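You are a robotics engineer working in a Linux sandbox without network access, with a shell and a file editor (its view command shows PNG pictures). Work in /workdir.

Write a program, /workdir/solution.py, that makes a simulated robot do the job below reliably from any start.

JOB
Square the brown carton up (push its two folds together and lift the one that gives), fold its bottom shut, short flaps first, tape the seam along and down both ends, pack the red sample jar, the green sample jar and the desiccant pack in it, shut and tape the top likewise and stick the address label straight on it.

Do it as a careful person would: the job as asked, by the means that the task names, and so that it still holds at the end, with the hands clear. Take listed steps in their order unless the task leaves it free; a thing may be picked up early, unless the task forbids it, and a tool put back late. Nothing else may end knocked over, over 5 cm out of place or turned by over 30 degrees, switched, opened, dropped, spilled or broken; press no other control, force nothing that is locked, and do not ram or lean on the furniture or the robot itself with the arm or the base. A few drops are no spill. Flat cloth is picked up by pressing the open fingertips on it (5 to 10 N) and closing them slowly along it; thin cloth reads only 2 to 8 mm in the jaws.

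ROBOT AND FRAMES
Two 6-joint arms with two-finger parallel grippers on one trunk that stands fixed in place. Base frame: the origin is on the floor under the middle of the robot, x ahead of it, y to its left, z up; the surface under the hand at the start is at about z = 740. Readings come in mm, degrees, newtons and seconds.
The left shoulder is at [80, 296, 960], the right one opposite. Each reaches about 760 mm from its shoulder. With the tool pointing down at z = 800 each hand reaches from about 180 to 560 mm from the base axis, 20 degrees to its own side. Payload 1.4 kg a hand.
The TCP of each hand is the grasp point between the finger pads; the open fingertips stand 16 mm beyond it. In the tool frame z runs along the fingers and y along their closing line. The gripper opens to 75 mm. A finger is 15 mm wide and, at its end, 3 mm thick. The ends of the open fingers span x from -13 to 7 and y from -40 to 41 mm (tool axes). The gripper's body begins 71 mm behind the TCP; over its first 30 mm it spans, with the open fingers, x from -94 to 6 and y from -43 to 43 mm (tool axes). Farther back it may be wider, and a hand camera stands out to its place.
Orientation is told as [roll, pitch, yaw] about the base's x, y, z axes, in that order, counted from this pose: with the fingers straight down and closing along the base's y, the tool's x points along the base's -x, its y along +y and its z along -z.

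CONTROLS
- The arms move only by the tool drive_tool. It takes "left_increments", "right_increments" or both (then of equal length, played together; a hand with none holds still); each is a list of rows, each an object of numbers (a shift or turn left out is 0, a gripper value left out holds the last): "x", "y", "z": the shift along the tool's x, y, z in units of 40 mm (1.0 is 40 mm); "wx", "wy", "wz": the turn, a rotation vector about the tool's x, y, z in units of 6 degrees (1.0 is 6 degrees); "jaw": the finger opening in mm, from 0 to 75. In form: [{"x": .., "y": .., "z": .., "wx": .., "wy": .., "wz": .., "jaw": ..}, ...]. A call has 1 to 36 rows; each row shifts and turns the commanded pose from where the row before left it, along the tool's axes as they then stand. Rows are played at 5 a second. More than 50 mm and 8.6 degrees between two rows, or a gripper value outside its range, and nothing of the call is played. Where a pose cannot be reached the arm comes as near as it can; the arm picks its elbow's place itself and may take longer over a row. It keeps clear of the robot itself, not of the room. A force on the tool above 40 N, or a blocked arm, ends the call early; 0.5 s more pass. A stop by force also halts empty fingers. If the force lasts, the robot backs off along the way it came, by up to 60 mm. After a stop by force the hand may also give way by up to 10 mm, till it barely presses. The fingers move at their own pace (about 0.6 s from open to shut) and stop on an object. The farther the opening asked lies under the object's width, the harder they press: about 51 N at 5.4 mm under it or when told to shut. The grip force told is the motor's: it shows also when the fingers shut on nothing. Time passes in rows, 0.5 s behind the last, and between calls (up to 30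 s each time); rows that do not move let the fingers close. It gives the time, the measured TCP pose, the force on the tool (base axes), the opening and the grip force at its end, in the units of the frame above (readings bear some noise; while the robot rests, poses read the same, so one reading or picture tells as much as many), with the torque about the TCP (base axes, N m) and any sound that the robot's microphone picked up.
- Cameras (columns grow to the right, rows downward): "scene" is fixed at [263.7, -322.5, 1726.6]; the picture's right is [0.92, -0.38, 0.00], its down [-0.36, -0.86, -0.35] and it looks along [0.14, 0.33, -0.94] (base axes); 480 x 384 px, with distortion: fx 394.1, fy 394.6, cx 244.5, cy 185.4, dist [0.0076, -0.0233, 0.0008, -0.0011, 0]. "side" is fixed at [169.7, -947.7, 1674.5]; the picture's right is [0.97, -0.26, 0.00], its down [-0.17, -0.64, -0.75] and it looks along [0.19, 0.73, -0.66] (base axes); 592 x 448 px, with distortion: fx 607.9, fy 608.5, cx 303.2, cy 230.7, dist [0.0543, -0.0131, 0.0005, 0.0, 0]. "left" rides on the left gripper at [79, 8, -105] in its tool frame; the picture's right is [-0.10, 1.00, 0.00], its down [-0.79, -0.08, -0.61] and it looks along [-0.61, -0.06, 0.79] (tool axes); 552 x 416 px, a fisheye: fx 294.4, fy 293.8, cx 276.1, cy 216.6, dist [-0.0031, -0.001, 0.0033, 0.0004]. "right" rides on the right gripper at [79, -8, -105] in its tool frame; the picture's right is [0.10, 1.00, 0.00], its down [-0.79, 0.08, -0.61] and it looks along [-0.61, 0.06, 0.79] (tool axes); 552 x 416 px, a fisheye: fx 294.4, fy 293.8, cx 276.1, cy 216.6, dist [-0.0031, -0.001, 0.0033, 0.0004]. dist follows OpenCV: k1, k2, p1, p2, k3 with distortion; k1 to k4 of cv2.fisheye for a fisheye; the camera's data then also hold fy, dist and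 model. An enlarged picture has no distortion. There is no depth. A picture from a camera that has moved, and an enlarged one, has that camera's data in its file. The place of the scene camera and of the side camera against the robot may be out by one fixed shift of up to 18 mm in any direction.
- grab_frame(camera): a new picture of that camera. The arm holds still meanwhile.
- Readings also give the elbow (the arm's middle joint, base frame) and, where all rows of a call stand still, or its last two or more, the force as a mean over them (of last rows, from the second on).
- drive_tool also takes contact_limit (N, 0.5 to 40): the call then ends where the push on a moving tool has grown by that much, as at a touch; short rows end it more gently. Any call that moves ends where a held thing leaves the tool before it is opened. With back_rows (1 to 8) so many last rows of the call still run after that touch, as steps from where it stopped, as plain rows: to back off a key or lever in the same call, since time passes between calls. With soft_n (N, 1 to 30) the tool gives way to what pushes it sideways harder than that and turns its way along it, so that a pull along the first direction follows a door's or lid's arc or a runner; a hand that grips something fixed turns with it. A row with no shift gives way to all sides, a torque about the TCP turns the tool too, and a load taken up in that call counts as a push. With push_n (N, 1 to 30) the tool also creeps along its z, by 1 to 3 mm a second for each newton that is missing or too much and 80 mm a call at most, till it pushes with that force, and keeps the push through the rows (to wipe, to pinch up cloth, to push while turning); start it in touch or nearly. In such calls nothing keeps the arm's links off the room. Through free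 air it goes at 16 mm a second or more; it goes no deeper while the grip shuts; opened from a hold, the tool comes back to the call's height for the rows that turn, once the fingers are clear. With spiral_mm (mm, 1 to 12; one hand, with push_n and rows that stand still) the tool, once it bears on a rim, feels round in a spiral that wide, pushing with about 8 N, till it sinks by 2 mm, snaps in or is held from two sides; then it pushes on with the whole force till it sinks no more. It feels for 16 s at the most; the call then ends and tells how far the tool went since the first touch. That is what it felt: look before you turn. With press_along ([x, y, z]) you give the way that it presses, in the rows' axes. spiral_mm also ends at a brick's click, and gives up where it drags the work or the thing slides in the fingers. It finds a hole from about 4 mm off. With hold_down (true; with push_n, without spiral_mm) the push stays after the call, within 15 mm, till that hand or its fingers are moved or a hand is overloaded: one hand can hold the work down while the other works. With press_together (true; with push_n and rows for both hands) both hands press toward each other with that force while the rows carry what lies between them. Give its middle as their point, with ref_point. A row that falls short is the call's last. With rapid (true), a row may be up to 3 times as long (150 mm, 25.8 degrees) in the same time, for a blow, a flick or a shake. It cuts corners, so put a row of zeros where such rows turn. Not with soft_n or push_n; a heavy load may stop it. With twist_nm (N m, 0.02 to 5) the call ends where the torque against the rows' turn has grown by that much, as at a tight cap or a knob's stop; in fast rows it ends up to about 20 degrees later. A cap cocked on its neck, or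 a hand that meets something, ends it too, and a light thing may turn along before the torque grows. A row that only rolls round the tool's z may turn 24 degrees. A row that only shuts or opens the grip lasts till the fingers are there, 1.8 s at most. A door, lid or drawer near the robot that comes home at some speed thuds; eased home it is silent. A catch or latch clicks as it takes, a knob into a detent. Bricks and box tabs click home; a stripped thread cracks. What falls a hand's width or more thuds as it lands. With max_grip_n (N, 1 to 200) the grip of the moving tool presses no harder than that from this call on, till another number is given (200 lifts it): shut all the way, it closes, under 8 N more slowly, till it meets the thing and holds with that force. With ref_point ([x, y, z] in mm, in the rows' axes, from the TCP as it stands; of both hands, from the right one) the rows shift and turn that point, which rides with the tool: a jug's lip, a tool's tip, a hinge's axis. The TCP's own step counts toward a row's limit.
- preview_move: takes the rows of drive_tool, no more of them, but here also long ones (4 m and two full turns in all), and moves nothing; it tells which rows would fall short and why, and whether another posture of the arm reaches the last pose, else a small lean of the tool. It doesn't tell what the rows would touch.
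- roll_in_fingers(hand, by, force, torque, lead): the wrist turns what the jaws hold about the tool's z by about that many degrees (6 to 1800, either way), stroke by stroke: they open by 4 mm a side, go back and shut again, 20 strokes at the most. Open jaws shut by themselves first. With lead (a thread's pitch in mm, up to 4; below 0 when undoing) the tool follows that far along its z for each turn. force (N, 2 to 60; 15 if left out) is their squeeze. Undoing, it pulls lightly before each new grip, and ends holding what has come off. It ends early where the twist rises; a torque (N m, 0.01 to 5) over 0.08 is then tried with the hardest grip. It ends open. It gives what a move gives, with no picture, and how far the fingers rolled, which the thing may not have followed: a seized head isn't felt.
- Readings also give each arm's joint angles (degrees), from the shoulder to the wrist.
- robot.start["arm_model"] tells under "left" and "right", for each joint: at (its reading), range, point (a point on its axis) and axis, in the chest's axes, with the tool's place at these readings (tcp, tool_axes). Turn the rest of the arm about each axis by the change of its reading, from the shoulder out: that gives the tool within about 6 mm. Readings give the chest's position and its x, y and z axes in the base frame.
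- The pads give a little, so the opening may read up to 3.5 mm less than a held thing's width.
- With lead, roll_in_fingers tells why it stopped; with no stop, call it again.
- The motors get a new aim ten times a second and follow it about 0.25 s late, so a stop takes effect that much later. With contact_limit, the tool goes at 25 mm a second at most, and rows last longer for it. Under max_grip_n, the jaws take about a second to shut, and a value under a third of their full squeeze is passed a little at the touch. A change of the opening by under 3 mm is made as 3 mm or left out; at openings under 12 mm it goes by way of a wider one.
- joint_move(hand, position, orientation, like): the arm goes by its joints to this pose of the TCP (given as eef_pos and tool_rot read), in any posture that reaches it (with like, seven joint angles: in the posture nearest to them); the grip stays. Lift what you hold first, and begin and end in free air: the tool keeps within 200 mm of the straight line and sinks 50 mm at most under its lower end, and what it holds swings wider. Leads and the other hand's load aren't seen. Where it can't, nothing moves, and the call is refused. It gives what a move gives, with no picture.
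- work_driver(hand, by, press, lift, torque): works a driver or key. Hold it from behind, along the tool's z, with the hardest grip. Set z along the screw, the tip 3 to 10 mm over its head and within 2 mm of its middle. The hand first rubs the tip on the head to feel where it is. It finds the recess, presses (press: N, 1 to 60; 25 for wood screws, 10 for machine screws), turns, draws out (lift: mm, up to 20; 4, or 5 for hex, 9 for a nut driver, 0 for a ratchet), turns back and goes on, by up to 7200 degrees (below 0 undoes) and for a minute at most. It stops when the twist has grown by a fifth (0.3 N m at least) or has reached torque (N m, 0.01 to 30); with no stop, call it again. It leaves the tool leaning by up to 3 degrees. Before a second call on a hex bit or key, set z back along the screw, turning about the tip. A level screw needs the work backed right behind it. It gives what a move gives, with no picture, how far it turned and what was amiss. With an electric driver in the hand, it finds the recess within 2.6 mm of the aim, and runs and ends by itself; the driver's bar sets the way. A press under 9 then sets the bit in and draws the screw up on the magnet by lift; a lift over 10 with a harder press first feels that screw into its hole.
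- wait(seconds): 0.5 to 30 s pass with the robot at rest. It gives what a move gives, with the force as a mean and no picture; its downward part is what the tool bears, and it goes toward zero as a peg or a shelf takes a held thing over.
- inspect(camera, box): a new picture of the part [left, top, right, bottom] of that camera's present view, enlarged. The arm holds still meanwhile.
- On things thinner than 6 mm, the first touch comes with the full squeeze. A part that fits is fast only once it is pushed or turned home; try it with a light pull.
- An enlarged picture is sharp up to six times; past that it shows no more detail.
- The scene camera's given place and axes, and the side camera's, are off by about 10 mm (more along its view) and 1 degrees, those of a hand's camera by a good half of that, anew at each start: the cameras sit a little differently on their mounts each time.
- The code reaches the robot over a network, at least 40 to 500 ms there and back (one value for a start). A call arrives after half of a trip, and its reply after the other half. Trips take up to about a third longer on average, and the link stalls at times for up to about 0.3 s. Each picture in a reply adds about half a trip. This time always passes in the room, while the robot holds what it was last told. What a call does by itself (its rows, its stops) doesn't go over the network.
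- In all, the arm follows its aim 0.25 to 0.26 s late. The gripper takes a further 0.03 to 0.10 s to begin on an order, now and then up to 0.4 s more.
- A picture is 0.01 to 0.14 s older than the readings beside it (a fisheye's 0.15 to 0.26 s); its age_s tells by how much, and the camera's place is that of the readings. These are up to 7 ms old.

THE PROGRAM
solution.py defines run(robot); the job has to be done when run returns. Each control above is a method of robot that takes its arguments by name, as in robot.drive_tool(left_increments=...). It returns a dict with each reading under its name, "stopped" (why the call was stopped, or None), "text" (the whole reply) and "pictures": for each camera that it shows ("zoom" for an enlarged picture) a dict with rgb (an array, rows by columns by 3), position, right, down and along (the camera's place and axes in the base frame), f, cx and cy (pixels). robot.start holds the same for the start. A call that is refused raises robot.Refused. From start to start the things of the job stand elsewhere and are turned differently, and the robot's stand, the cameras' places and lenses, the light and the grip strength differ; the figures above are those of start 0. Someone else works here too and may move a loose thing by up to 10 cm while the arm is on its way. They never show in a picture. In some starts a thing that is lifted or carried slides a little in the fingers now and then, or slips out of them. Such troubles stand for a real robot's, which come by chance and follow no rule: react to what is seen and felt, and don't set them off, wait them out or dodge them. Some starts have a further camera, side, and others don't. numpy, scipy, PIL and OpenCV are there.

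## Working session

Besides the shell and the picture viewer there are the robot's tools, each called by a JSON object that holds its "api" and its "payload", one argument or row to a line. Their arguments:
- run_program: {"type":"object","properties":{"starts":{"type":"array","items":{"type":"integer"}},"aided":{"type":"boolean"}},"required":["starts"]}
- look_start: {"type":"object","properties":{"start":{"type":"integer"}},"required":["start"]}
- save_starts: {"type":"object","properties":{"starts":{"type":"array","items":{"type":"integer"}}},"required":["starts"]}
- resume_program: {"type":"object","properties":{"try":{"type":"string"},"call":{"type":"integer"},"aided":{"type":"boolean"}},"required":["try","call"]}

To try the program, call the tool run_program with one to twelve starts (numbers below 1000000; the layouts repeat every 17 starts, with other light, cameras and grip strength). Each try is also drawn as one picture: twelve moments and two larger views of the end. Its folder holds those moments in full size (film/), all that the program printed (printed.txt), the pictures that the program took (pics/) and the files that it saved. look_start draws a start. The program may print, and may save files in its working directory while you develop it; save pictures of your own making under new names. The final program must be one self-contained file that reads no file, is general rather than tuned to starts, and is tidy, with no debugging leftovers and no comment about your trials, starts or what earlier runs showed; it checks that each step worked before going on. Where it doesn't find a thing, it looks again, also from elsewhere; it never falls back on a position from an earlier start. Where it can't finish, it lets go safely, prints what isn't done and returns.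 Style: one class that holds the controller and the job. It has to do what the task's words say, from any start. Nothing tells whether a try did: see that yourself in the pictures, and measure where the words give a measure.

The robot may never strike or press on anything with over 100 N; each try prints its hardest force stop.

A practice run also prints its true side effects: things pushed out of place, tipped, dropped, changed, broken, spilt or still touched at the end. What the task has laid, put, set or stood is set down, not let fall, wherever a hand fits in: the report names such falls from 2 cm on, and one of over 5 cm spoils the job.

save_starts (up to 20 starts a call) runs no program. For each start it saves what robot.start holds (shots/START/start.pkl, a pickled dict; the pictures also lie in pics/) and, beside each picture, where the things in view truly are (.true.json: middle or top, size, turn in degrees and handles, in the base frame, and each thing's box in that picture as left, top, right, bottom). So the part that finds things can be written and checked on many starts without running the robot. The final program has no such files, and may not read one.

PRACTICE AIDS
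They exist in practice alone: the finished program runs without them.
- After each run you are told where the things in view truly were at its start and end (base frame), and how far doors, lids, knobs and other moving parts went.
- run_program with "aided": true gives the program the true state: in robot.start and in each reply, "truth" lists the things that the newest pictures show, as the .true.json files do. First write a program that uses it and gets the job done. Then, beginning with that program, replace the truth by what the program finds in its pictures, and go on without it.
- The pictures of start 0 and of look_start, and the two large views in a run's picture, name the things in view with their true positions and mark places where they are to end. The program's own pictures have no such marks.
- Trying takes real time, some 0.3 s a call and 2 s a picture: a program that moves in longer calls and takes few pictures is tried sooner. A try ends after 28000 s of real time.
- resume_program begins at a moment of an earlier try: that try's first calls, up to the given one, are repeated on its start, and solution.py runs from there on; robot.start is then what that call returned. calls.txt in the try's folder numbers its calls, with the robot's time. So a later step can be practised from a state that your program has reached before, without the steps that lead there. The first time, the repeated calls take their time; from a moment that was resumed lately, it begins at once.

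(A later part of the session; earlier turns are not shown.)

```bash
cd /workdir; cat src/b_arm.py
```

```text
class Packer:
    """The arm controller, the vision and the job."""

    def __init__(self, robot):
        self.robot = robot
        self.reading = robot.start
        self.given = {name: {k: v for k, v in picture.items() if k != 'rgb'} | {'size': picture['rgb'].shape[1::-1]}
                      for name, picture in robot.start['pictures'].items()}
        self.offset = {hand: np.zeros(6) for hand in HANDS}
        self.base = {hand: (SHOULDER[hand], np.eye(3)) for hand in HANDS}
        self.mount = {name: np.zeros(6) for name in (*HANDS, 'scene')}
        self.jaw = {hand: robot.start[hand + '_grip_width'] for hand in HANDS}
        self.load = {hand: np.zeros((0, 3)) for hand in HANDS}
        self.things = {'anything': box((500, 0, TABLE), 0, (400, 700, 80)),
                       'wall': box((400, 700, 1000), 0, (600, 130, 600))}
        self.place = {}
        self.stance, self.carton = LYING, None
        self.clouds = {}
        self.random = np.random.default_rng(0)
        self.command, self.target = {}, {}
        self.resync()

    # ---- readings and motion

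    def joints(self, hand):
        return np.delete(vec(*self.reading[hand + '_joint angles']), 2)

    def pose(self, hand, q=None):
        """Where the tool truly stands at these joint readings, or now."""
        q = (self.joints(hand) if q is None else q) + self.offset[hand]
        position, axes = forward(hand, q + yielding(hand, q)[0])[:2]
        origin, tilt = self.base[hand]
        return origin + tilt @ (position - SHOULDER[hand]), tilt @ axes

    def point(self, hand, at=TIP):
        position, axes = self.pose(hand)
        return position + axes @ at

    def width(self, hand):
        return self.reading[hand + '_grip_width']

    def resync(self):
        """After a stop the commanded pose of both hands is the measured one."""
        for hand in HANDS:
            self.command[hand] = self.joints(hand)
            self.target[hand] = (*self.pose(hand), np.zeros(6))

    def solve(self, hand, waypoint):
        """Joint command for a waypoint, and its margin to the arm's limits."""
        position, axes, wrench = waypoint
        origin, tilt = self.base[hand]
        q, spare = inverse(hand, SHOULDER[hand] + (position - origin) @ tilt, tilt.T @ axes)
        sag, give = yielding(hand, q, wrench)
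        q = q - sag - self.offset[hand]
        both = np.array([q, q + give])
        return q + give, min((both - JOINT_LOW).min(), (JOINT_HIGH - both).min(), both[:, 2].min() - 20, spare)

    def drive(self, **arguments):
        self.reading = self.robot.drive_tool(**arguments)
        if self.reading['stopped'] or 'out of reach' in self.reading['text']:
            self.resync()
            raise RuntimeError(self.reading['stopped'] or 'a move fell short')

    def play(self, paths, jaw=None):
        """Play equally long lists of joint commands."""
        jaw = jaw if isinstance(jaw, dict) else dict.fromkeys(paths, jaw)
        for first in range(0, len(next(iter(paths.values()))), 36):
            arguments = {}
            for hand, path in paths.items():
                poses = [forward(hand, q)[:2] for q in (self.command[hand], *path[first:first + 36])]
                rows = [dict(zip(('x', 'y', 'z', 'wx', 'wy', 'wz'),
                                 np.r_[(b[0] - a[0]) @ a[1] / 40, rotvec(a[1].T @ b[1]) / 6].tolist()))
                        for a, b in zip(poses, poses[1:])]
                if jaw.get(hand) is not None:
                    self.jaw[hand] = rows[0]['jaw'] = float(jaw[hand])
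                arguments[hand + '_increments'] = rows
                self.command[hand] = path[first:first + 36][-1]
            self.drive(**arguments)

    @staticmethod
    def rows_between(hand, q0, q1, step, turn):
        a, b = forward(hand, q0), forward(hand, q1)
        return max(norm(b[0] - a[0]) / step, norm(rotvec(a[1].T @ b[1])) / turn)

    def move(self, paths, step=15, turn=6, hold=0, jaw=None):
        """Take the hands together through their waypoints along straight lines."""
        paths = {hand: path if isinstance(path, list) else [path] for hand, path in paths.items()}
        commands = {hand: [] for hand in paths}
        for leg in zip(*paths.values()):
            ends = {hand: (self.target[hand], end) for hand, end in zip(paths, leg)}
            count = 1 + int(max(max(norm(b[0] - a[0]) / step, norm(rotvec(a[1].T @ b[1])) / turn,
                                    self.rows_between(hand, self.solve(hand, a)[0], self.solve(hand, b)[0], 2 * step, 6))
                                for hand, (a, b) in ends.items()))
            for hand, (a, b) in ends.items():
                swing = rotvec(a[1].T @ b[1])
                for f in np.arange(1, count + 1) / count:
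                    q, margin = self.solve(hand, (a[0] + (b[0] - a[0]) * f, a[1] @ turned(swing * f),
                                                  a[2] + (b[2] - a[2]) * f))
                    if margin < 0:
                        self.resync_targets()
                        raise RuntimeError(f'the {hand} hand cannot reach {b[0].round()}')
                    commands[hand].append(q)
                self.target[hand] = b
        self.play({hand: path + path[-1:] * hold for hand, path in commands.items()}, jaw)

    def resync_targets(self):
        for hand in HANDS:
            self.target[hand] = (*self.pose(hand, self.command[hand]), np.zeros(6))

    def nudge(self, hand, shift, **options):
        """Move by a shift, and stop pushing."""
        self.move({hand: (self.target[hand][0] + shift, self.target[hand][1], np.zeros(6))}, **options)

    def grip(self, hand, opening, **options):
        self.jaw[hand] = opening
        self.drive(**{hand + '_increments': [{'jaw': float(opening)}] * 2}, **options)

    # ---- clearance and routes

    def cloud(self, opening):
        """Points on the hand's surface, in the tool frame."""
        opening = 5 * round(opening / 5)
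        if opening not in self.clouds:
            points = []
            for z in (16, 6, -6, -18, -32, -45, -58):
                heel = np.interp(-z, [-16, 8, 27, 38, 45], [-8, -33, -57, -79, -100])
                half = opening / 2 + np.interp(-z, [-16, 4, 25, 60], [3, 7, 25, 25])
                points += [(x, y, z) for x in np.linspace(heel, 2, 2 + int(-heel / 22))
                           for y in {half, -half, opening / 2, -opening / 2}]
            points += [(x, y, z) for x in np.linspace(-94, 6, 6) for y in np.linspace(-48, 48, 5) for z in (-71, -101)]
            points += [(33 * cs(a)[0] - 44, 33 * cs(a)[1], z) for z in (-120, -145, -170) for a in range(0, 360, 45)]
            points += [(x, y, z) for x in (65, 95) for y in (-22, 22) for z in (-95, -125)]
            points += [(79 - 100 * f, 0, -115 - 20 * f) for f in np.linspace(0, 1, 6)]
            self.clouds[opening] = np.array(points)
        return self.clouds[opening]

    def body(self, hand, waypoint=None, q=None, opening=None, skip=0):
        """Points on hand and load, less the last `skip` mm of the fingers; centres of balls that cover
        the arm; and the hand's clearance to its own arm."""
        if q is None:
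            q = self.joints(hand) if waypoint is None else self.solve(hand, (*waypoint[:2], np.zeros(6)))[0]
        position, axes = self.pose(hand, q)
        places = forward(hand, q + self.offset[hand])[2]
        cloud = self.cloud(self.jaw[hand] if opening is None else opening)
        cloud = position + np.r_[cloud[cloud[:, 2] <= 16 - skip], self.load[hand]] @ axes.T
        arm = [places[k] + (places[k + 1] - places[k]) * i / n for k, n in ((1, 5), (2, 6), (3, 2)) for i in range(n)]
        own = min(off_line(cloud, places[0] - 100 * EZ, places[0]) - 65, off_line(cloud, *places[1:3]) - 45)
        return cloud, np.array([*arm, places[4]]), own

    @staticmethod
    def apart(a, b):
        """Clearance between two bodies."""
        return min(cdist(a[i], b[j]).min() - BALL * (i + j) for i in (0, 1) for j in (0, 1)) - 8

    @staticmethod
    def gaps(body, things):
        """Clearance of a body to the table, to the robot itself and to each thing."""
        points, radii = np.r_[body[:2]], np.repeat([0, BALL], [len(body[0]), len(body[1])])
        gaps = [(distance(points, thing) - radii).min() for thing in (STAND, *things)]
        return vec((points[:, 2] - radii).min() - TABLE, min(body[2], gaps[0]), *gaps[1:])

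    def route(self, hand, goal, margin=25):
        """Joint waypoints of a free path; near its ends it may be as tight as they are."""
        other = self.body(OTHER[hand])
        start, weight = self.command[hand], vec(8, 8, 6, 4, 3, 2)

        def gaps(q):
            body = self.body(hand, q=q)
            return np.r_[self.gaps(body, self.things.values()), self.apart(body, other)]

        def free(q):
            lengths = norm((q - [start, goal]) * weight)
            if lengths.min() > 25 and ((q < JOINT_LOW + 2).any() or (q > JOINT_HIGH - 2).any() or q[2] < 20):
                return False
            return (gaps(q) >= np.minimum(margin, (ends - 3 + .1 * lengths[:, None]).min(0))).all()

        def clear(path):
            for a, b in zip(path, path[1:]):
                count = int(norm((b - a) * weight) / 20) + 1
                if not all(free(a + (b - a) * (i + 1) / count) for i in self.random.permutation(count)):
                    return False
            return True

        ends = np.array([gaps(start), gaps(goal)])
        if clear([start, goal]):
            return [start, goal]
        best, shortest = None, np.inf
        for k in range(2500):
            spread = self.random.uniform(30, 150 + k / 3) / weight / 2
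            shares = ([self.random.random()], [.1, .9], [0, .5, 1])[k % 3 if k > 300 else k % 2]
            path = [start, *[start + (goal - start) * f + self.random.normal(size=6) * spread for f in shares], goal]
            length = norm(np.diff(path, axis=0) * weight).sum()
            if length < shortest and all(map(free, path[1:-1])) and clear(path):
                best, shortest = path, length
            if best and k > 120:
                return best
        raise RuntimeError(f'no free way for the {hand} hand')

    def transit(self, hand, waypoint, jaw=None, step=40):
        """Go through free air to a waypoint."""
        goal, margin = self.solve(hand, waypoint)
        if margin < 0:
            raise RuntimeError(f'the {hand} hand cannot reach {waypoint[0].round()}')
        if jaw is not None:
            self.jaw[hand] = max(jaw, self.jaw[hand])
        path, commands = self.route(hand, goal), []
        for a, b in zip(path, path[1:]):
            probe = np.linspace(a, b, 13)
            count = 1 + int(12 * max(self.rows_between(hand, u, v, step, 8) for u, v in zip(probe, probe[1:])))
            commands += [*np.linspace(a, b, count + 1)[1:], b]
        self.target[hand] = waypoint
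        self.play({hand: commands}, jaw)

    def room(self, paths, without=('carton',), opening=None, enough=-np.inf):
        """The least reach margin, in degrees, or half clearance along the hands' waypoints."""
        least = min(self.solve(hand, waypoint)[1] for hand, path in paths.items() for waypoint in path)
        things = [boxes for name, boxes in self.things.items() if name not in without]
        for moment in zip(*paths.values()):
            if least < enough:
                break
            bodies = [self.body(hand, waypoint, opening=opening) for hand, waypoint in zip(paths, moment)]
            for body in bodies:
                gaps = self.gaps(body, things)
                least = min(least, gaps[1:].min() / 2, gaps[0] + 18)
            if len(bodies) == 2:
                least = min(least, self.apart(*bodies) / 2)
        return least

    def choose(self, options, plan, good=8, **settings):
        """The first of the options whose plan has room enough, else the one with the most."""
        best, most = None, 0
        for option in options:
            room = self.room(plan(option), enough=most, **settings)
            if room > most:
                best, most = option, room
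            if most >= good:
                break
        if best is None:
            raise RuntimeError('no posture fits')
        return best

    def park(self, *hands):
        """Take the hands aside, to where their cameras watch the carton."""
        for hand in hands or sorted(HANDS, key=lambda hand: -self.point(hand)[2]):
            if norm(self.command[hand] - PARKED[hand]) > 1:
                self.transit(hand, (*self.pose(hand, PARKED[hand]), np.zeros(6)))

    def anchor(self, hand):
        """Make the robot's own commanded pose equal to ours."""
        position, axes = forward(hand, self.command[hand])[:2]
        angles = Rotation.from_matrix(axes @ DOWN).as_euler('xyz', degrees=True)
        self.reading = self.robot.joint_move(hand=hand, position=position.tolist(), orientation=angles.tolist(),
                                             like=np.insert(self.command[hand], 2, 0).tolist())
```

```bash
cd /workdir; cat src/c_see.py
```

```text
    # ---- cameras

    def shoot(self, name, centre=None, radius=0):
        """A new picture as log brightness and two log colour ratios; enlarged about a point if given."""
        if centre is None:
            reply = self.robot.grab_frame(camera=name)
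        else:
            camera = self.view(self.given[name] | {'name': name})
            middle, size = project(camera, centre), vec(*camera['size'])
            half = np.minimum(radius * camera['f'] / norm(centre - camera['position']) * size / size[1], size / 2)
            middle = np.clip(middle, half, size - half)
            reply = self.robot.inspect(camera=name, box=np.r_[middle - half, middle + half].round().astype(int).tolist())
        picture = reply['pictures'][name if centre is None else 'zoom']
        return self.develop(picture, name, self.joints(name) if name in HANDS else None)

    @staticmethod
    def develop(picture, name, joints):
        red, green, blue = np.log(cv2.GaussianBlur(picture['rgb'].astype(np.float32), (0, 0), .7) + 4).transpose(2, 0, 1)
        light, warm, green = (red + green + blue) / 3, red - blue, green - (red + blue) / 2
        grey = (abs(warm) < .3) & (abs(green) < .2) & (light > np.percentile(light, 40))
        light, warm, green = (image - np.median(image[grey]) for image in (light, warm, green))
        hues = {'card': ramp(warm, .25, .45) * ramp(warm, 1.05, .85) * ramp(green, -.2, -.1),
                'orange': ramp(warm, .85, 1.1) * ramp(green, -.25, -.1),
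                'red': ramp(warm, .5, .8) * ramp(green, -.15, -.3),
                'green': ramp(green, .15, .3),
                'blue': ramp(warm, -.3, -.55) * ramp(light, -1.4, -1.1)}
        bare = ramp(abs(warm), .45, .25) * ramp(abs(green), .25, .15) * ramp(light, -.85, -.6)
        return picture | {'name': name, 'joints': joints, 'light': light, 'warm': warm, 'hues': hues,
                          'evidence': np.array([0 * bare] + [hue - bare for hue in hues.values()], np.float32)}

    def view(self, picture):
        """The picture with its camera where the calibration says that it truly is."""
        name, position = picture['name'], vec(*picture['position'])
        axes = np.c_[picture['right'], picture['down'], picture['along']]
        if name in HANDS:
            read, true = forward(name, picture['joints']), self.pose(name, picture['joints'])
            turn = true[1] @ read[1].T
            position, axes = true[0] + turn @ (position - read[0]), turn @ axes
        mount = self.mount[name]
        return picture | {'position': position + axes @ mount[:3], 'axes': axes @ turned(mount[3:])}

    @staticmethod
    def rim(boxes, spacing):
        """Points along the boards' long edges: board, place and direction in the board's frame."""
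        index, places, directions = [], [], []
        for i, half in enumerate(boxes[2]):
            for axis in (0, 2):
                count = int(2 * half[axis] / spacing)
                for face, end in ((1, 1), (1, -1), (-1, 1), (-1, -1)):
                    place = np.full((count, 3), float(end))
                    place[:, axis], place[:, 1] = (np.arange(count) + .5) / count * 2 - 1, face
                    index.append(np.full(count, i))
                    places.append(place * half)
                    directions.append(np.tile(np.eye(3)[axis], (count, 1)))
        return map(np.concatenate, (index, places, directions))

    @staticmethod
    def spots(boxes, index, places):
        return boxes[0][index] + np.einsum('nij,nj->ni', boxes[1][index], places)

    def outline(self, camera, boxes, spacing=10):
        """Points of the boards' silhouette, their pixels and their outward normals."""
        index, places, directions = self.rim(boxes, spacing)
        points = self.spots(boxes, index, places)
        directions = np.einsum('nij,nj->ni', boxes[1][index], directions)
        rays = points - camera['position']
        out = np.cross(rays / norm(rays)[:, None], directions)
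        keep = (norm(out) > .25) & (rays @ camera['axes'][:, 2] > .3 * norm(rays))
        out *= (np.sign((out * (points - boxes[0][index])).sum(1)) / np.maximum(norm(out), 1e-6))[:, None]
        for beyond in (.3, 4):
            keep &= np.isinf(cast(boxes, camera['position'], rays + out * beyond)[0])
        pixels = project(camera, points)
        normals = (project(camera, points + directions) - pixels)[:, ::-1] * (1, -1)
        normals *= (np.sign((normals * (project(camera, points + out) - pixels)).sum(1)) / (norm(normals) + 1e-9))[:, None]
        return index[keep], places[keep], pixels[keep], normals[keep]

    @staticmethod
    def border(camera, pixels, normals, reach):
        """How far along each normal card gives way to grey; nan where it does not."""
        t = np.arange(-reach - 5, reach + 5.1, .5)
        lines = pixels[:, None] + normals[:, None] * t[:, None]
        warm, light = sample(camera['warm'], lines), sample(camera['light'], lines)
        inside = warm[(warm > .35) & (warm < 1)]
        if len(inside) < 20:
            return np.full(len(pixels), np.nan)
        warm = warm / np.median(inside)
        lit = light > np.nanpercentile(light[:, -6:], 70) - .85
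        k = np.arange(9, len(t) - 10)
        edge = ((warm[:, k] > .5) & (warm[:, k + 1] <= .5) & (abs(warm[:, k - 8] - 1.1) < .45) & (warm[:, k + 9] < .33)
                & lit[:, k + 6] & lit[:, k + 9])
        i, j = np.arange(len(pixels)), k[np.where(edge, abs(t[k]), np.inf).argmin(1)]
        return np.where(edge.any(1), t[j] + .5 * (warm[i, j] - .5) / (warm[i, j] - warm[i, j + 1] + 1e-9), np.nan)

    def track(self, scene, prior, sigma, reaches=(30, 16, 8, 4, 3)):
        """Fit x so that the silhouettes of scene(x), a list of (camera, boxes), lie on the pictures'
        edges.  Returns x and for each picture the share of its silhouette that agrees."""
        x, sigma = vec(*prior), vec(*sigma)

        def misses(x):
            return [((project(camera, self.spots(boxes, index, places)) - pixels) * normals).sum(1)
                    for (camera, boxes), (index, places, pixels, normals) in zip(scene(x), matches)]

        for reach in reaches:
            matches, counts = [], []
            for camera, boxes in scene(x):
                index, places, pixels, normals = self.outline(camera, boxes)
                shift = self.border(camera, pixels, normals, reach)
                found = np.isfinite(shift)
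                matches.append([a[found] for a in (index, places, pixels + normals * shift[:, None], normals)])
                counts.append(max(len(found), 1))
            miss = np.concatenate(misses(x))
            slope = np.array([np.concatenate(misses(x + .01 * e)) - miss for e in np.diag(sigma)]).T / .01
            change = np.zeros(len(x))
            for scale in np.geomspace(reach, max(reach / 5, .8), 6):
                weight = (1 + ((miss + slope @ change) / scale) ** 2) ** -2 / max(scale, 1.5) ** 2
                change = -np.linalg.solve(slope.T @ (slope * weight[:, None]) + np.eye(len(x)),
                                          slope.T @ (weight * miss) + (x - prior) / sigma)
            x = x + change * sigma
        return x, vec(*[(abs(miss) < 2).sum() / count for miss, count in zip(misses(x), counts)])

    @staticmethod
    def overlap(camera, solids):
        """How many pixels of their own hue, less those of bare table, some convex solids cover.
        Each solid is (hue, corner points)."""
        canvas = np.zeros(camera['light'].shape, np.uint8)
        for hue, points in sorted(solids, key=lambda solid: -norm(solid[1].mean(0) - camera['position'])):
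            hull = cv2.convexHull((project(camera, points) * 16).astype(np.int32))
            cv2.fillConvexPoly(canvas, hull, 1 + list(camera['hues']).index(hue), shift=4)
        return sum(cv2.sumElems(cv2.copyTo(camera['evidence'][k + 1], (canvas == k + 1).view(np.uint8)))[0]
                   for k, hue in enumerate(camera['hues']) if hue in dict(solids))

    @staticmethod
    def overhead(camera, centre, half, height, scale):
        """The picture's hues redrawn on a level plane, with x down the rows and y along the columns."""
        x, y = (centre[k] + scale * np.arange(-int(half[k] / scale), int(half[k] / scale) + 1) for k in (0, 1))
        points = np.stack(np.broadcast_arrays(x[:, None], y[None], height), -1)
        pixels = project(camera, points)
        light, warm = sample(camera['light'], pixels), sample(camera['warm'], pixels)
        grey = (abs(warm) < .15) & (light > -.7)
        light = light - (np.median(light[grey]) if grey.any() else 0)
        hues = {name: sample(image, pixels) for name, image in camera['hues'].items()}
        hues['white'] = ramp(light, .08, .22) * ramp(abs(warm), .4, .25)
        hues['dark'] = ramp(light, -.45, -.7) * ramp(warm, .4, .25)
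        return points, {name: np.nan_to_num(image).astype(np.float32) for name, image in hues.items()}

    def match(self, camera, centre, half, height, parts, headings, scale=1.5, without=()):
        """Best place and heading of a flat template, and its score of at most 1.  Each part is
        (colour, weight, x, y, half length, half width); a half width of None makes a disc."""
        points, colours = self.overhead(camera, centre, half, height, scale)
        for boxes in without:
            hidden = np.isfinite(cast(boxes, camera['position'], points.reshape(-1, 3) - camera['position'])[0])
            colours = {name: image * ~hidden.reshape(image.shape) for name, image in colours.items()}
        size = int(max(np.hypot(abs(p[2]) + p[4], abs(p[3]) + (p[5] or p[4])) for p in parts) / scale) + 1
        u, v = np.mgrid[-size:size + 1, -size:size + 1] * scale

        def score(heading):
            c, s = cs(heading)
            kernels = {part[0]: 0 for part in parts}
            for colour, weight, x, y, length, width in parts:
                a, b = c * u + s * v - x, c * v - s * u - y
                depth = length - np.hypot(a, b) if width is None else np.minimum(length - abs(a), width - abs(b))
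                kernels[colour] += weight * ramp(depth, -scale / 2, scale / 2).astype(np.float32)
            total = sum(cv2.filter2D(colours[name], -1, kernel, borderType=cv2.BORDER_CONSTANT)
                        for name, kernel in kernels.items())
            total = cv2.GaussianBlur(total, (0, 0), 1.5) / sum(np.maximum(k, 0).sum() for k in kernels.values())
            return total.max(), heading, points[np.unravel_index(total.argmax(), total.shape)][:2]

        best = max(map(score, headings), key=lambda result: result[0])
        if len(headings) > 1:
            step = headings[1] - headings[0]
            best = max(map(score, best[1] + step * np.linspace(-.8, .8, 9)), key=lambda result: result[0])
        return vec(*best[2], best[1]), best[0]

    # ---- finding things

    def boards(self, state):
        """The carton at (x, y, heading, shear, four flap angles).  Lying, it rests on its front wall with
        its top toward the heading, and the flaps are the bottom's; standing, the seam runs along the
        heading, and the flaps are the upper ones."""
        x, y, heading, shear, *flaps = (*state, 2, 0, 0, 0, 0) if len(state) == 3 else state
        if self.stance == LYING:
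            centre, axes = vec(x, y, TABLE + CARD + 80 * cs(shear)[1]), rz(heading) @ np.c_[EY, EZ, EX]
            return panels(centre, axes, shear, (flaps, [0] * 4))
        under = [90 * (self.stance == UPRIGHT)] * 4
        return panels(vec(x, y, TABLE + HINGE[self.stance] - 50.5), rz(heading), shear, (under, flaps))

    def cover(self, cameras, state):
        solids = [('card', points) for points in corners(self.boards(state))]
        return sum(self.overlap(camera, solids) for camera in cameras)

    def hunt(self, cameras, state):
        """The state with the place that fits best, should the carton have been shifted."""
        def score(place):
            stray = norm((place - state[:3]) * (1, 1, 2))
            return self.cover(cameras, np.r_[place, state[3:]]) * (1 - .02 * stray / (stray + 50))

        fits = [climb(score, state[:3] + (0, 0, turn), (40, 40, 16), 4) for turn in (0, 50, -50)]
        return np.r_[max(fits, key=lambda fit: fit[1])[0], state[3:]]

    def expect(self, place=None, shear=None, flaps=None):
        """Change what is believed of the carton."""
        for part, value in ((slice(0, 3), place), (3, shear), (slice(4, 8), flaps)):
            if value is not None:
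                self.carton[part] = value
        self.things['carton'] = self.boards(self.carton)

    def locate(self):
        """Measure the carton's place, shear and flaps from the scene camera and both hands."""
        self.park()
        pictures = [self.shoot('scene', spot(self.carton, (0, 0, 80)), 310), *map(self.shoot, HANDS)]
        cameras = [self.view(picture) for picture in pictures]
        state = self.hunt(cameras[:1], self.carton)
        steps = vec(12, 12, 6, 24, 40, 40, 40, 40)
        state = climb(lambda x: self.cover(cameras, x) - 8 * abs((x - state) / steps).sum(), state, steps, 4)[0]

        def scene(x):
            boards = self.boards(x[:8])
            return [(camera | {'axes': camera['axes'] @ turned([*slip, 0])}, boards)
                    for camera, slip in zip(cameras, x[8:].reshape(3, 2))]

        sigma = [8, 8, 4, 5] + [8] * 4 + [.03, .03] + [.15] * 4
        state, shares = self.track(scene, np.r_[state, np.zeros(6)], sigma, (8, 5, 3))
        if shares.max() < .4 or shares.mean() < .3:
            raise RuntimeError('the carton is not seen as expected')
        self.carton = state[:8]
        self.expect()

    def glance(self, *hands):
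        """Make sure, from the waiting hands, that the carton has not been moved."""
        found = self.hunt([self.view(self.shoot(hand)) for hand in hands], self.carton)
        if norm((found - self.carton)[:3] * (1, 1, 2)) > 22:
            self.expect(found[:3])
            raise RuntimeError('the carton has been moved')

    def search_flat(self, camera):
        """Rough place of the flat carton; its two slots tell which way round it lies."""
        parts = [('card', 2, 0, 0, 130, 195), ('card', -1, 0, 0, 150, 215)]
        place, score = self.match(camera, (480, -150), (380, 480), TABLE + 8, parts, range(-90, 90, 5), 4)
        if score < .5:
            raise RuntimeError('the flat carton is not in view')
        place = self.track(lambda x: [(camera, self.boards(x))], place, (20, 20, 5), (12, 6, 3))[0]

        def slot(side):
            lines = np.array([[(x, 35 * side + y, 0) for y in (-12, 0, 12)] for x in (-120, -100, -80, 80, 100, 120)])
            light = sample(camera['light'], project(camera, vec(*place[:2], TABLE + 8) + lines @ rz(place[2]).T))
            return np.nanmean(light @ (1, -2, 1))

        return vec(*place[:2], wrap(place[2] + 180 * (slot(-1) > slot(1))))

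    def vantage_points(self, hand, place, count):
        """Widely differing postures from which a hand's camera sees the flat carton."""
        centre, found = vec(*place[:2], TABLE), []
        other = self.body(OTHER[hand])
        corners = centre + np.array([(x, y, 0) for x in (-130, 130) for y in (-195, 195)]) @ rz(place[2]).T
        for _ in range(20000):
            heading, pitch, roll, away, nod = self.random.uniform((0, 0, 0, 330, 5), (360, 55, 360, 470, 18))
            lens = aim(heading, pitch, roll)
            eye = centre - lens[:, 2] * away
            lens = lens @ ry(-nod)
            seen = (corners - eye) @ lens
            if (abs(np.degrees(np.arctan2(seen[:, :2], seen[:, 2:]))) > (38, 48)).any():
                continue
            waypoint = way(eye, lens @ ry(37.7), at=LENS)
            q, margin = self.solve(hand, waypoint)
            if margin > 8:
                body = self.body(hand, q=q, opening=0)
                if min(*self.gaps(body, self.things.values()), self.apart(body, other)) > 40:
                    found.append((q, waypoint))
            if len(found) == 150:
                break
        chosen = found[:1]
        while len(chosen) < count:
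            chosen.append(max(found, key=lambda a: min(norm(a[0] - b[0]) for b in chosen)))
        return [waypoint for q, waypoint in sorted(chosen, key=lambda a: a[0][5])]

    def adjust(self, pictures, place):
        """Fit joint offsets, camera mounts and the flat carton's place to the pictures."""
        def scene(x):
            self.offset = {LEFT: x[3:9], RIGHT: x[9:15]}
            self.mount = {LEFT: x[15:21], RIGHT: x[21:27], 'scene': x[27:33]}
            self.base = {hand: (SHOULDER[hand] + x[33:36] * SIDE[hand] + x[36] * EZ, turned([*x[37:], 0]))
                         for hand in HANDS}
            boxes = self.boards(x[:3])
            return [(self.view(picture), boxes) for picture in pictures]

        sigma = [30, 30, 3] + [1, 1, 1, 3, 3, 3] * 2 + [4, 4, 5, .5, .5, .5] * 2 + [14, 14, 18, 1, 1, 1, 4, 2, 2, 6, .5, 1]
        x, shares = self.track(scene, np.r_[place, np.zeros(36)], sigma, (60, 45, 30, 16, 8, 4, 3, 3))
        scene(x)
        self.resync_targets()
        return x[:3], shares

    def calibrate(self):
        """Find the readings' and the cameras' errors with the flat carton as the target."""
        for hand in (RIGHT, LEFT):
            self.park(hand)
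            self.anchor(hand)
        for _ in range(3):
            place = self.search_flat(self.view(self.shoot('scene')))
            self.things['placard'] = box((max(690, place[0] + 170) + 150, -100, 900), 0, (150, 600, 200))
            pictures = []
            for hand in HANDS:
                for waypoint in self.vantage_points(hand, place, 7):
                    self.transit(hand, waypoint, jaw=0, step=45)
                    pictures.append(self.shoot(hand))
                self.park(hand)
                pictures.append(self.shoot(hand))
            pictures.append(self.shoot('scene', vec(*place[:2], TABLE), 290))
            place, shares = self.adjust(pictures, place)
            if np.sort(shares)[2] > .4 and shares[-1] > .5:
                self.carton = np.r_[place, 2, np.zeros(4)]
                return
        raise RuntimeError('the cameras could not be calibrated')

    def find(self, name, camera, near=None):
        """Place (x, y, heading) of a jar, the desiccant pack, the label or the tape gun, or None."""
        jar = TABLE + 30, [(name, 1.5, 0, 0, 25, None), (name, -.5, 0, 0, 40, None)], [0], .45
        height, parts, headings, least = {
            'red': jar, 'green': jar,
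            'pack': (TABLE + 22, [('white', 2, 0, 0, 45, 24), ('white', -1, 0, 0, 57, 36)], range(0, 180, 6), .45),
            'label': (TABLE + 75, [('white', 2, 0, 0, 57, 38), ('white', -1, 0, 0, 69, 50),
                                   ('dark', .5, 26, 0, 60, 59), ('dark', -.5, 0, 0, 57, 38)], range(-60, 60, 4), .45),
            'gun': (TABLE + 50, [('blue', 3, 2, 0, 62, 11), ('blue', 1, 129.5, 26.5, 33, None),
                                 ('orange', .5, 129.5, 26.5, 54, None), ('orange', -.5, 129.5, 26.5, 33, None)],
                    range(-60, 100, 4), .5)}[name]
        centre, half = ((480, -530), (330, 260)) if name == 'gun' else ((500, 130), (320, 330))
        if near is not None:
            centre, half = near[:2], (300, 300) if name == 'gun' else (170, 170)
        without = [self.things[key] for key in ('feeder', 'placard') if name == 'pack' and key in self.things]
        place, score = self.match(camera, centre, half, height, parts, headings, without=without)
        if score < least:
            return None
        if name in SOLIDS:
            steps = (8, 8, 4 * (name == 'gun'))
            place = climb(lambda x: self.overlap(camera, [(hue, spot(x, p)) for hue, p in SOLIDS[name]]), place, steps)[0]
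        return place

    def note(self, name, place):
        """Remember where a thing is, also as an obstacle."""
        self.place[name] = place
        ahead, half = {'label': ((14, 0, 0), (73, 60, 38)), 'pack': ((0, 0, 0), (45, 24, 12)),
                       'gun': ((94, 17, 0), (155, 64, 30))}.get(name, ((0, 0, 0), (24, 24, 20)))
        centre = vec(*place[:2], TABLE + half[2]) + rz(place[2]) @ ahead
        self.things['feeder' if name == 'label' else name] = box(centre, place[2], half)

    def look_from_above(self, hand, spot, height=290):
        """A picture from a hand's camera above a spot on the table."""
        options = [way(vec(*spot[:2], TABLE + height) - rz(heading) @ (back, 0, 0), aim(heading, pitch), at=LENS)
                   for pitch, back in ((-15, 30), (-8, 70), (0, 110), (10, 160), (20, 220))
                   for heading in np.degrees(np.arctan2(spot[1] - 300 * SIDE[hand], spot[0] - 60)) + vec(0, 90, -90)]
        self.transit(hand, next((w for w in options if self.solve(hand, w)[1] > 3), options[-3]), jaw=75)
        return self.view(self.shoot(hand))

    def survey(self):
        """Find the label, the goods and the gun, from the scene camera and else from the hands."""
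        missing = ['label', 'red', 'green', 'pack', 'gun']
        looks = [(None, None), (RIGHT, (480, -520)), (LEFT, (470, 170)), (LEFT, (400, 270)), (LEFT, (520, 60)),
                 (RIGHT, (400, -560)), (RIGHT, (550, -460))]
        for hand, spot in looks:
            wanted = [name for name in missing if (name == 'gun') == (hand == RIGHT)]
            if wanted:
                camera = self.look_from_above(hand, spot, 350) if hand else self.view(self.shoot('scene', vec(490, 140, TABLE), 330))
                for name in wanted:
                    place = self.find(name, camera) if name != 'pack' or 'label' not in missing else None
                    if place is not None:
                        self.note(name, place)
                        missing.remove(name)
        if missing:
            raise RuntimeError('not found: ' + ', '.join(missing))
        self.surveyed()

    def surveyed(self):
        """The table reaches at least as far as what stands on it."""
        del self.things['anything']
        self.expect()
        feet = np.concatenate([corners(self.things[name]).reshape(-1, 3) for name in (*GOODS, 'feeder', 'carton', 'gun')])
        self.near_edge, self.left_edge = feet[:, 0].min() - 10, feet[:, 1].max() + 10
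```

```bash
cd /workdir; cat dev/hz.py dev/dry.py dev/fake.py dev/go.sh dev/build.sh dev/ed.py
```

```text
"practice harness around packer.Packer: logs, saved states, truth"
import pickle, builtins, copy, sys, traceback, time, os, warnings
import numpy as np
from packer import *
warnings.simplefilter('ignore'); np.set_printoptions(precision=1,suppress=True,linewidth=220)
def log(*a):
    with open('log.txt','a') as f: builtins.print(*a,file=f)
class Link:
    def __init__(s,robot): s.r=robot; s.start=robot.start; s.Refused=robot.Refused; s.n=0; s.truth={}; s.seen=[]; s.absorb(robot.start); s.t=0
    def absorb(s,r):
        if r.get('truth'): s.seen=[t['name'] for t in r['truth']]; s.truth.update({t['name'].replace('brown carton ','').replace('brown ',''):t|{'n':s.n} for t in r['truth']})
    def __getattr__(s,k):
        def f(**a):
            r=getattr(s.r,k)(**a); s.n+=1; s.absorb(r); s.t=r.get('time_s',s.t); x=r.get('text','')
            if 'out of reach' in x: log(f'#{s.n} SHORT',x[x.find('out of reach')-11:][:170].split('\n')[0])
            if r.get('stopped'): log(f'#{s.n} STOP',r['stopped'][:150])
            for w in('sound','heard','microphone'):
                if w in x.lower(): log(f'#{s.n} SOUND',[l for l in x.split('\n') if w in l.lower()][0][:120]); break
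            return r
        return f
class Dev(Packer):
    def __init__(g,robot): super().__init__(Link(robot)); g.shots=[]
    def mark(g,name):
        d={k:v for k,v in g.__dict__.items() if k not in('robot','shots','clouds')}; d['reading']={k:v for k,v in g.reading.items() if k!='pictures'}
        pickle.dump((d,g.robot.n,g.robot.truth),open(f'at_{name}.pkl','wb')); log(f'== {name} call {g.robot.n} t={g.robot.t}')
    def resume(g,run,name):
        d,g.robot.n,g.robot.truth=pickle.load(open(f'/workdir/runs/{run}/at_{name}.pkl','rb')); g.__dict__.update(d)
        if hasattr(g.robot.r,'adopt'): g.robot.r.adopt(g)
    def shoot(g,*a,**k):
        p=super().shoot(*a,**k); g.shots.append((g.robot.n,{k:v for k,v in p.items() if k not in('light','warm','hues','evidence')},copy.deepcopy(g.robot.truth))); return p
    def T(g,n): return g.robot.truth.get(n)
    def mine(g,x):
        "a true place in the program's frame"
        true,pl=g.gauge; return moved(pl,*((vec(*x[:2],TABLE)-spot(true,(0,0,0)))@rz(true[2]))[:2],x[2]-true[2])
    def calibrate(g):
        super().calibrate(); t=g.T('carton')
        if t: g.gauge=moved((*t['centre'][:2],t['yaw']),80,0,90),g.carton[:3].copy(); log('gauge',g.gauge[1]-g.gauge[0])
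    def angs(g,tag='',fresh=True):
        if not g.robot.truth: return
        if fresh: g.robot.grab_frame(camera='scene')
        o=[''.join(w[0] for w in n.split())+'='+str(round(t['now'])) for n,t in sorted(g.robot.truth.items()) if 'now' in t and t['n']>=g.robot.n-2*(not fresh) and n not in('back wall','left wall') and (abs(t['now'])>3.5)]
        a,b,c=g.T('left wall'),g.T('right wall'),g.T('carton'); m=''
        if a and b and hasattr(g,'gauge'): m=(vec(*a['centre'])+b['centre'])/2; m=f"{g.mine((*m[:2],c['yaw']))} z={m[2]:.0f} tilt={c['tilt']}"+'?'*(min(a['n'],b['n'],c['n'])<g.robot.n-2)
        log(f'#{g.robot.n}',tag,*o,m)
    def locate(g,*a,**k):
        try: super().locate(*a,**k)
        finally: g.angs(f'seen {g.carton.round().astype(int)} |',False)
    def peek(g,cam='side',at=None,r=220):
        if type(g.robot.r).__name__=='Fake': return
        if cam in HANDS or at is None: g.robot.grab_frame(camera=cam); return
        cam=cam if cam in g.given else 'scene'; g.mount.setdefault(cam,np.zeros(6)); Packer.shoot(g,cam,vec(*at),r)
    def st(g,h,tag=''):
        p,R=g.pose(h); t=g.target[h]; log(f"#{g.robot.n} {tag} {h[0]} tip={g.point(h)} e={p-t[0]} er={rotvec(R@t[1].T)} F={vec(*g.reading[h+'_ft_force'])} w={g.width(h)}")
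    def steps(g,*names):
        try:
            for n in names:
                if callable(n): n(g); g.mark(n.__name__)
                else: getattr(g,n)(); g.mark(n)
        except Exception as e: log(''.join(traceback.format_exc().splitlines(True)[-7:])); g.mark('failed')
        pickle.dump(g.shots,open('shots.pkl','wb'))
"python3 dry.py STARTS : runs solution.py on the kinematic stand-in, believing what is expected"
import sys,os,glob,json,importlib; sys.path[:0]=['/workdir/dev','/workdir']; os.makedirs('/tmp/dry',exist_ok=True); os.chdir('/tmp/dry')
import hz,packer
from hz import *
from fake import Fake
def layout(s):
    l={}
    for f in glob.glob(f'/workdir/shots/{s}/**/*.true.json',recursive=True):
        d=json.load(open(f)); l.update({t['name']:t for t in(d if isinstance(d,list) else d['things'])})
    P=lambda n,d=0:vec(*l[n]['centre'][:2],wrap(l[n]['yaw']+d)); a,b=(vec(*l['brown carton '+n]['centre']) for n in('left wall','back wall')) if 'brown carton' not in l else (0,0)
    flat=moved(P('brown carton'),80,0,90) if 'brown carton' in l else moved((*a[:2],np.degrees(np.arctan2(*(a-b)[1::-1]))-90),0,-115)
    G=pickle.load(open('/workdir/dev/guns.pkl','rb'))
    return flat,dict(label=P('address label',90),red=P('red sample jar'),green=P('green sample jar'),pack=P('desiccant pack'),gun=G.get(s,vec(flat[0]-65,flat[1]-369,10)))
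class Dry(Dev):
    S=0
    def calibrate(g):
        g.park(); g.carton=np.r_[layout(g.S)[0],2,0,0,0,0]; g.things['placard']=box((max(690,g.carton[0]+170)+150,-100,900),0,(150,600,200))
    def survey(g):
        for n,p in layout(g.S)[1].items(): g.note(n,p)
        g.surveyed()
    def shoot(g,n,*a): return {'name':n}
    def view(g,p): return p
    def find(g,name,camera,near=None): return g.place[name]
    def locate(g,*a,**k): g.park(); g.expect()
    def glance(g,*a): pass
    def angs(g,*a,**k): pass
    def st(g,*a): pass
    def mark(g,name): hz.log(f'== {name} call {g.robot.n} t={g.robot.t} cpu={time.process_time()-g.t0:.0f}')
    def require(g,ok,why): pass
    def grip(g,h,w,**k): super().grip(h,w,**k)
if __name__=='__main__':
    hz.Dev=Dry; hz.log=lambda *a:print(*a); import solution
    for s in(range(17) if sys.argv[1]=='all' else map(int,sys.argv[1].split(','))):
        print('-- start',s,flush=True); Dry.S=s; Dry.t0=time.process_time(); solution.run(Fake(pickle.load(open(f'/workdir/shots/{s}/start.pkl','rb'))))
"kinematic stand-in for the robot: no pictures, things stay where the program believes them"
from packer import *
class Fake:
    class Refused(Exception): pass
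    def __init__(s,start):
        s.start=dict(start); s.q={h:np.delete(vec(*start[h+'_joint angles']),2) for h in HANDS}; s.w={h:75. for h in HANDS}; s.t=0; s.path=[]
    def adopt(s,g): s.q=dict(g.command); s.w=dict(g.jaw)
    def reply(s):
        r={'stopped':None,'text':'','time_s':round(s.t)}
        for h in HANDS: r[h+'_joint angles']=np.insert(s.q[h],2,0).tolist(); r[h+'_grip_width']=s.w[h]; r[h+'_ft_force']=[0,0,0]
        return r
    def drive_tool(s,**a):
        n=0
        for h in HANDS:
            p,R=forward(h,s.q[h])[:2]
            for row in a.get(h+'_increments',[]):
                d=vec(*[row.get(k,0) for k in'xyz'])*40; w=vec(*[row.get('w'+k,0) for k in'xyz'])*6
                assert norm(d)<=50 and norm(w)<=8.6,('row too long',d,w)
                p=p+R@d; R=R@turned(w); s.w[h]=row.get('jaw',s.w[h]); n=len(a[h+'_increments'])
            s.q[h]=inverse(h,p,R)[0]
        s.t+=.2*n+.7; return s.reply()
    def joint_move(s,**a): return s.reply()
    def grab_frame(s,**a): return s.reply()
    def wait(s,**a): return s.reply()
#!/bin/bash
# go.sh [n last pictures] [cols] [scale] [run glob]: log and montage of the last run
cd /workdir; rm -f /tmp/m.png; d=$(ls -d runs/${4:-*} | tail -1); echo $d; sed 's/array//g; s/  */ /g' $d/log.txt | cut -c1-${W:-210} | tail -${L:-60}
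[ "${1:-0}" -gt 0 ] && python3 dev/mont.py /tmp/m.png ${2:-4} ${3:-0.7} $(ls $d/pics/*.png | grep -v "${X:-zzz}" | tail -$1); true
#!/bin/bash
cd /workdir; cat src/[a-z]_*.py > dev/packer.py
import os; os.chdir('/workdir')
def sub(f,a,b,n=1):
    s=open(f).read(); assert s.count(a)>=1,(f,a); open(f,'w').write(s.replace(a,b) if n==0 else s.replace(a,b,n))
def between(f,a,b,new):
    s=open(f).read(); i=s.index(a); j=s.index(b,i) if b else len(s); open(f,'w').write(s[:i]+new+s[j:])
A,B,C,D,E,F='src/a_head.py','src/b_arm.py','src/c_see.py','src/d_erect.py','src/e_close.py','src/f_fill.py'
```

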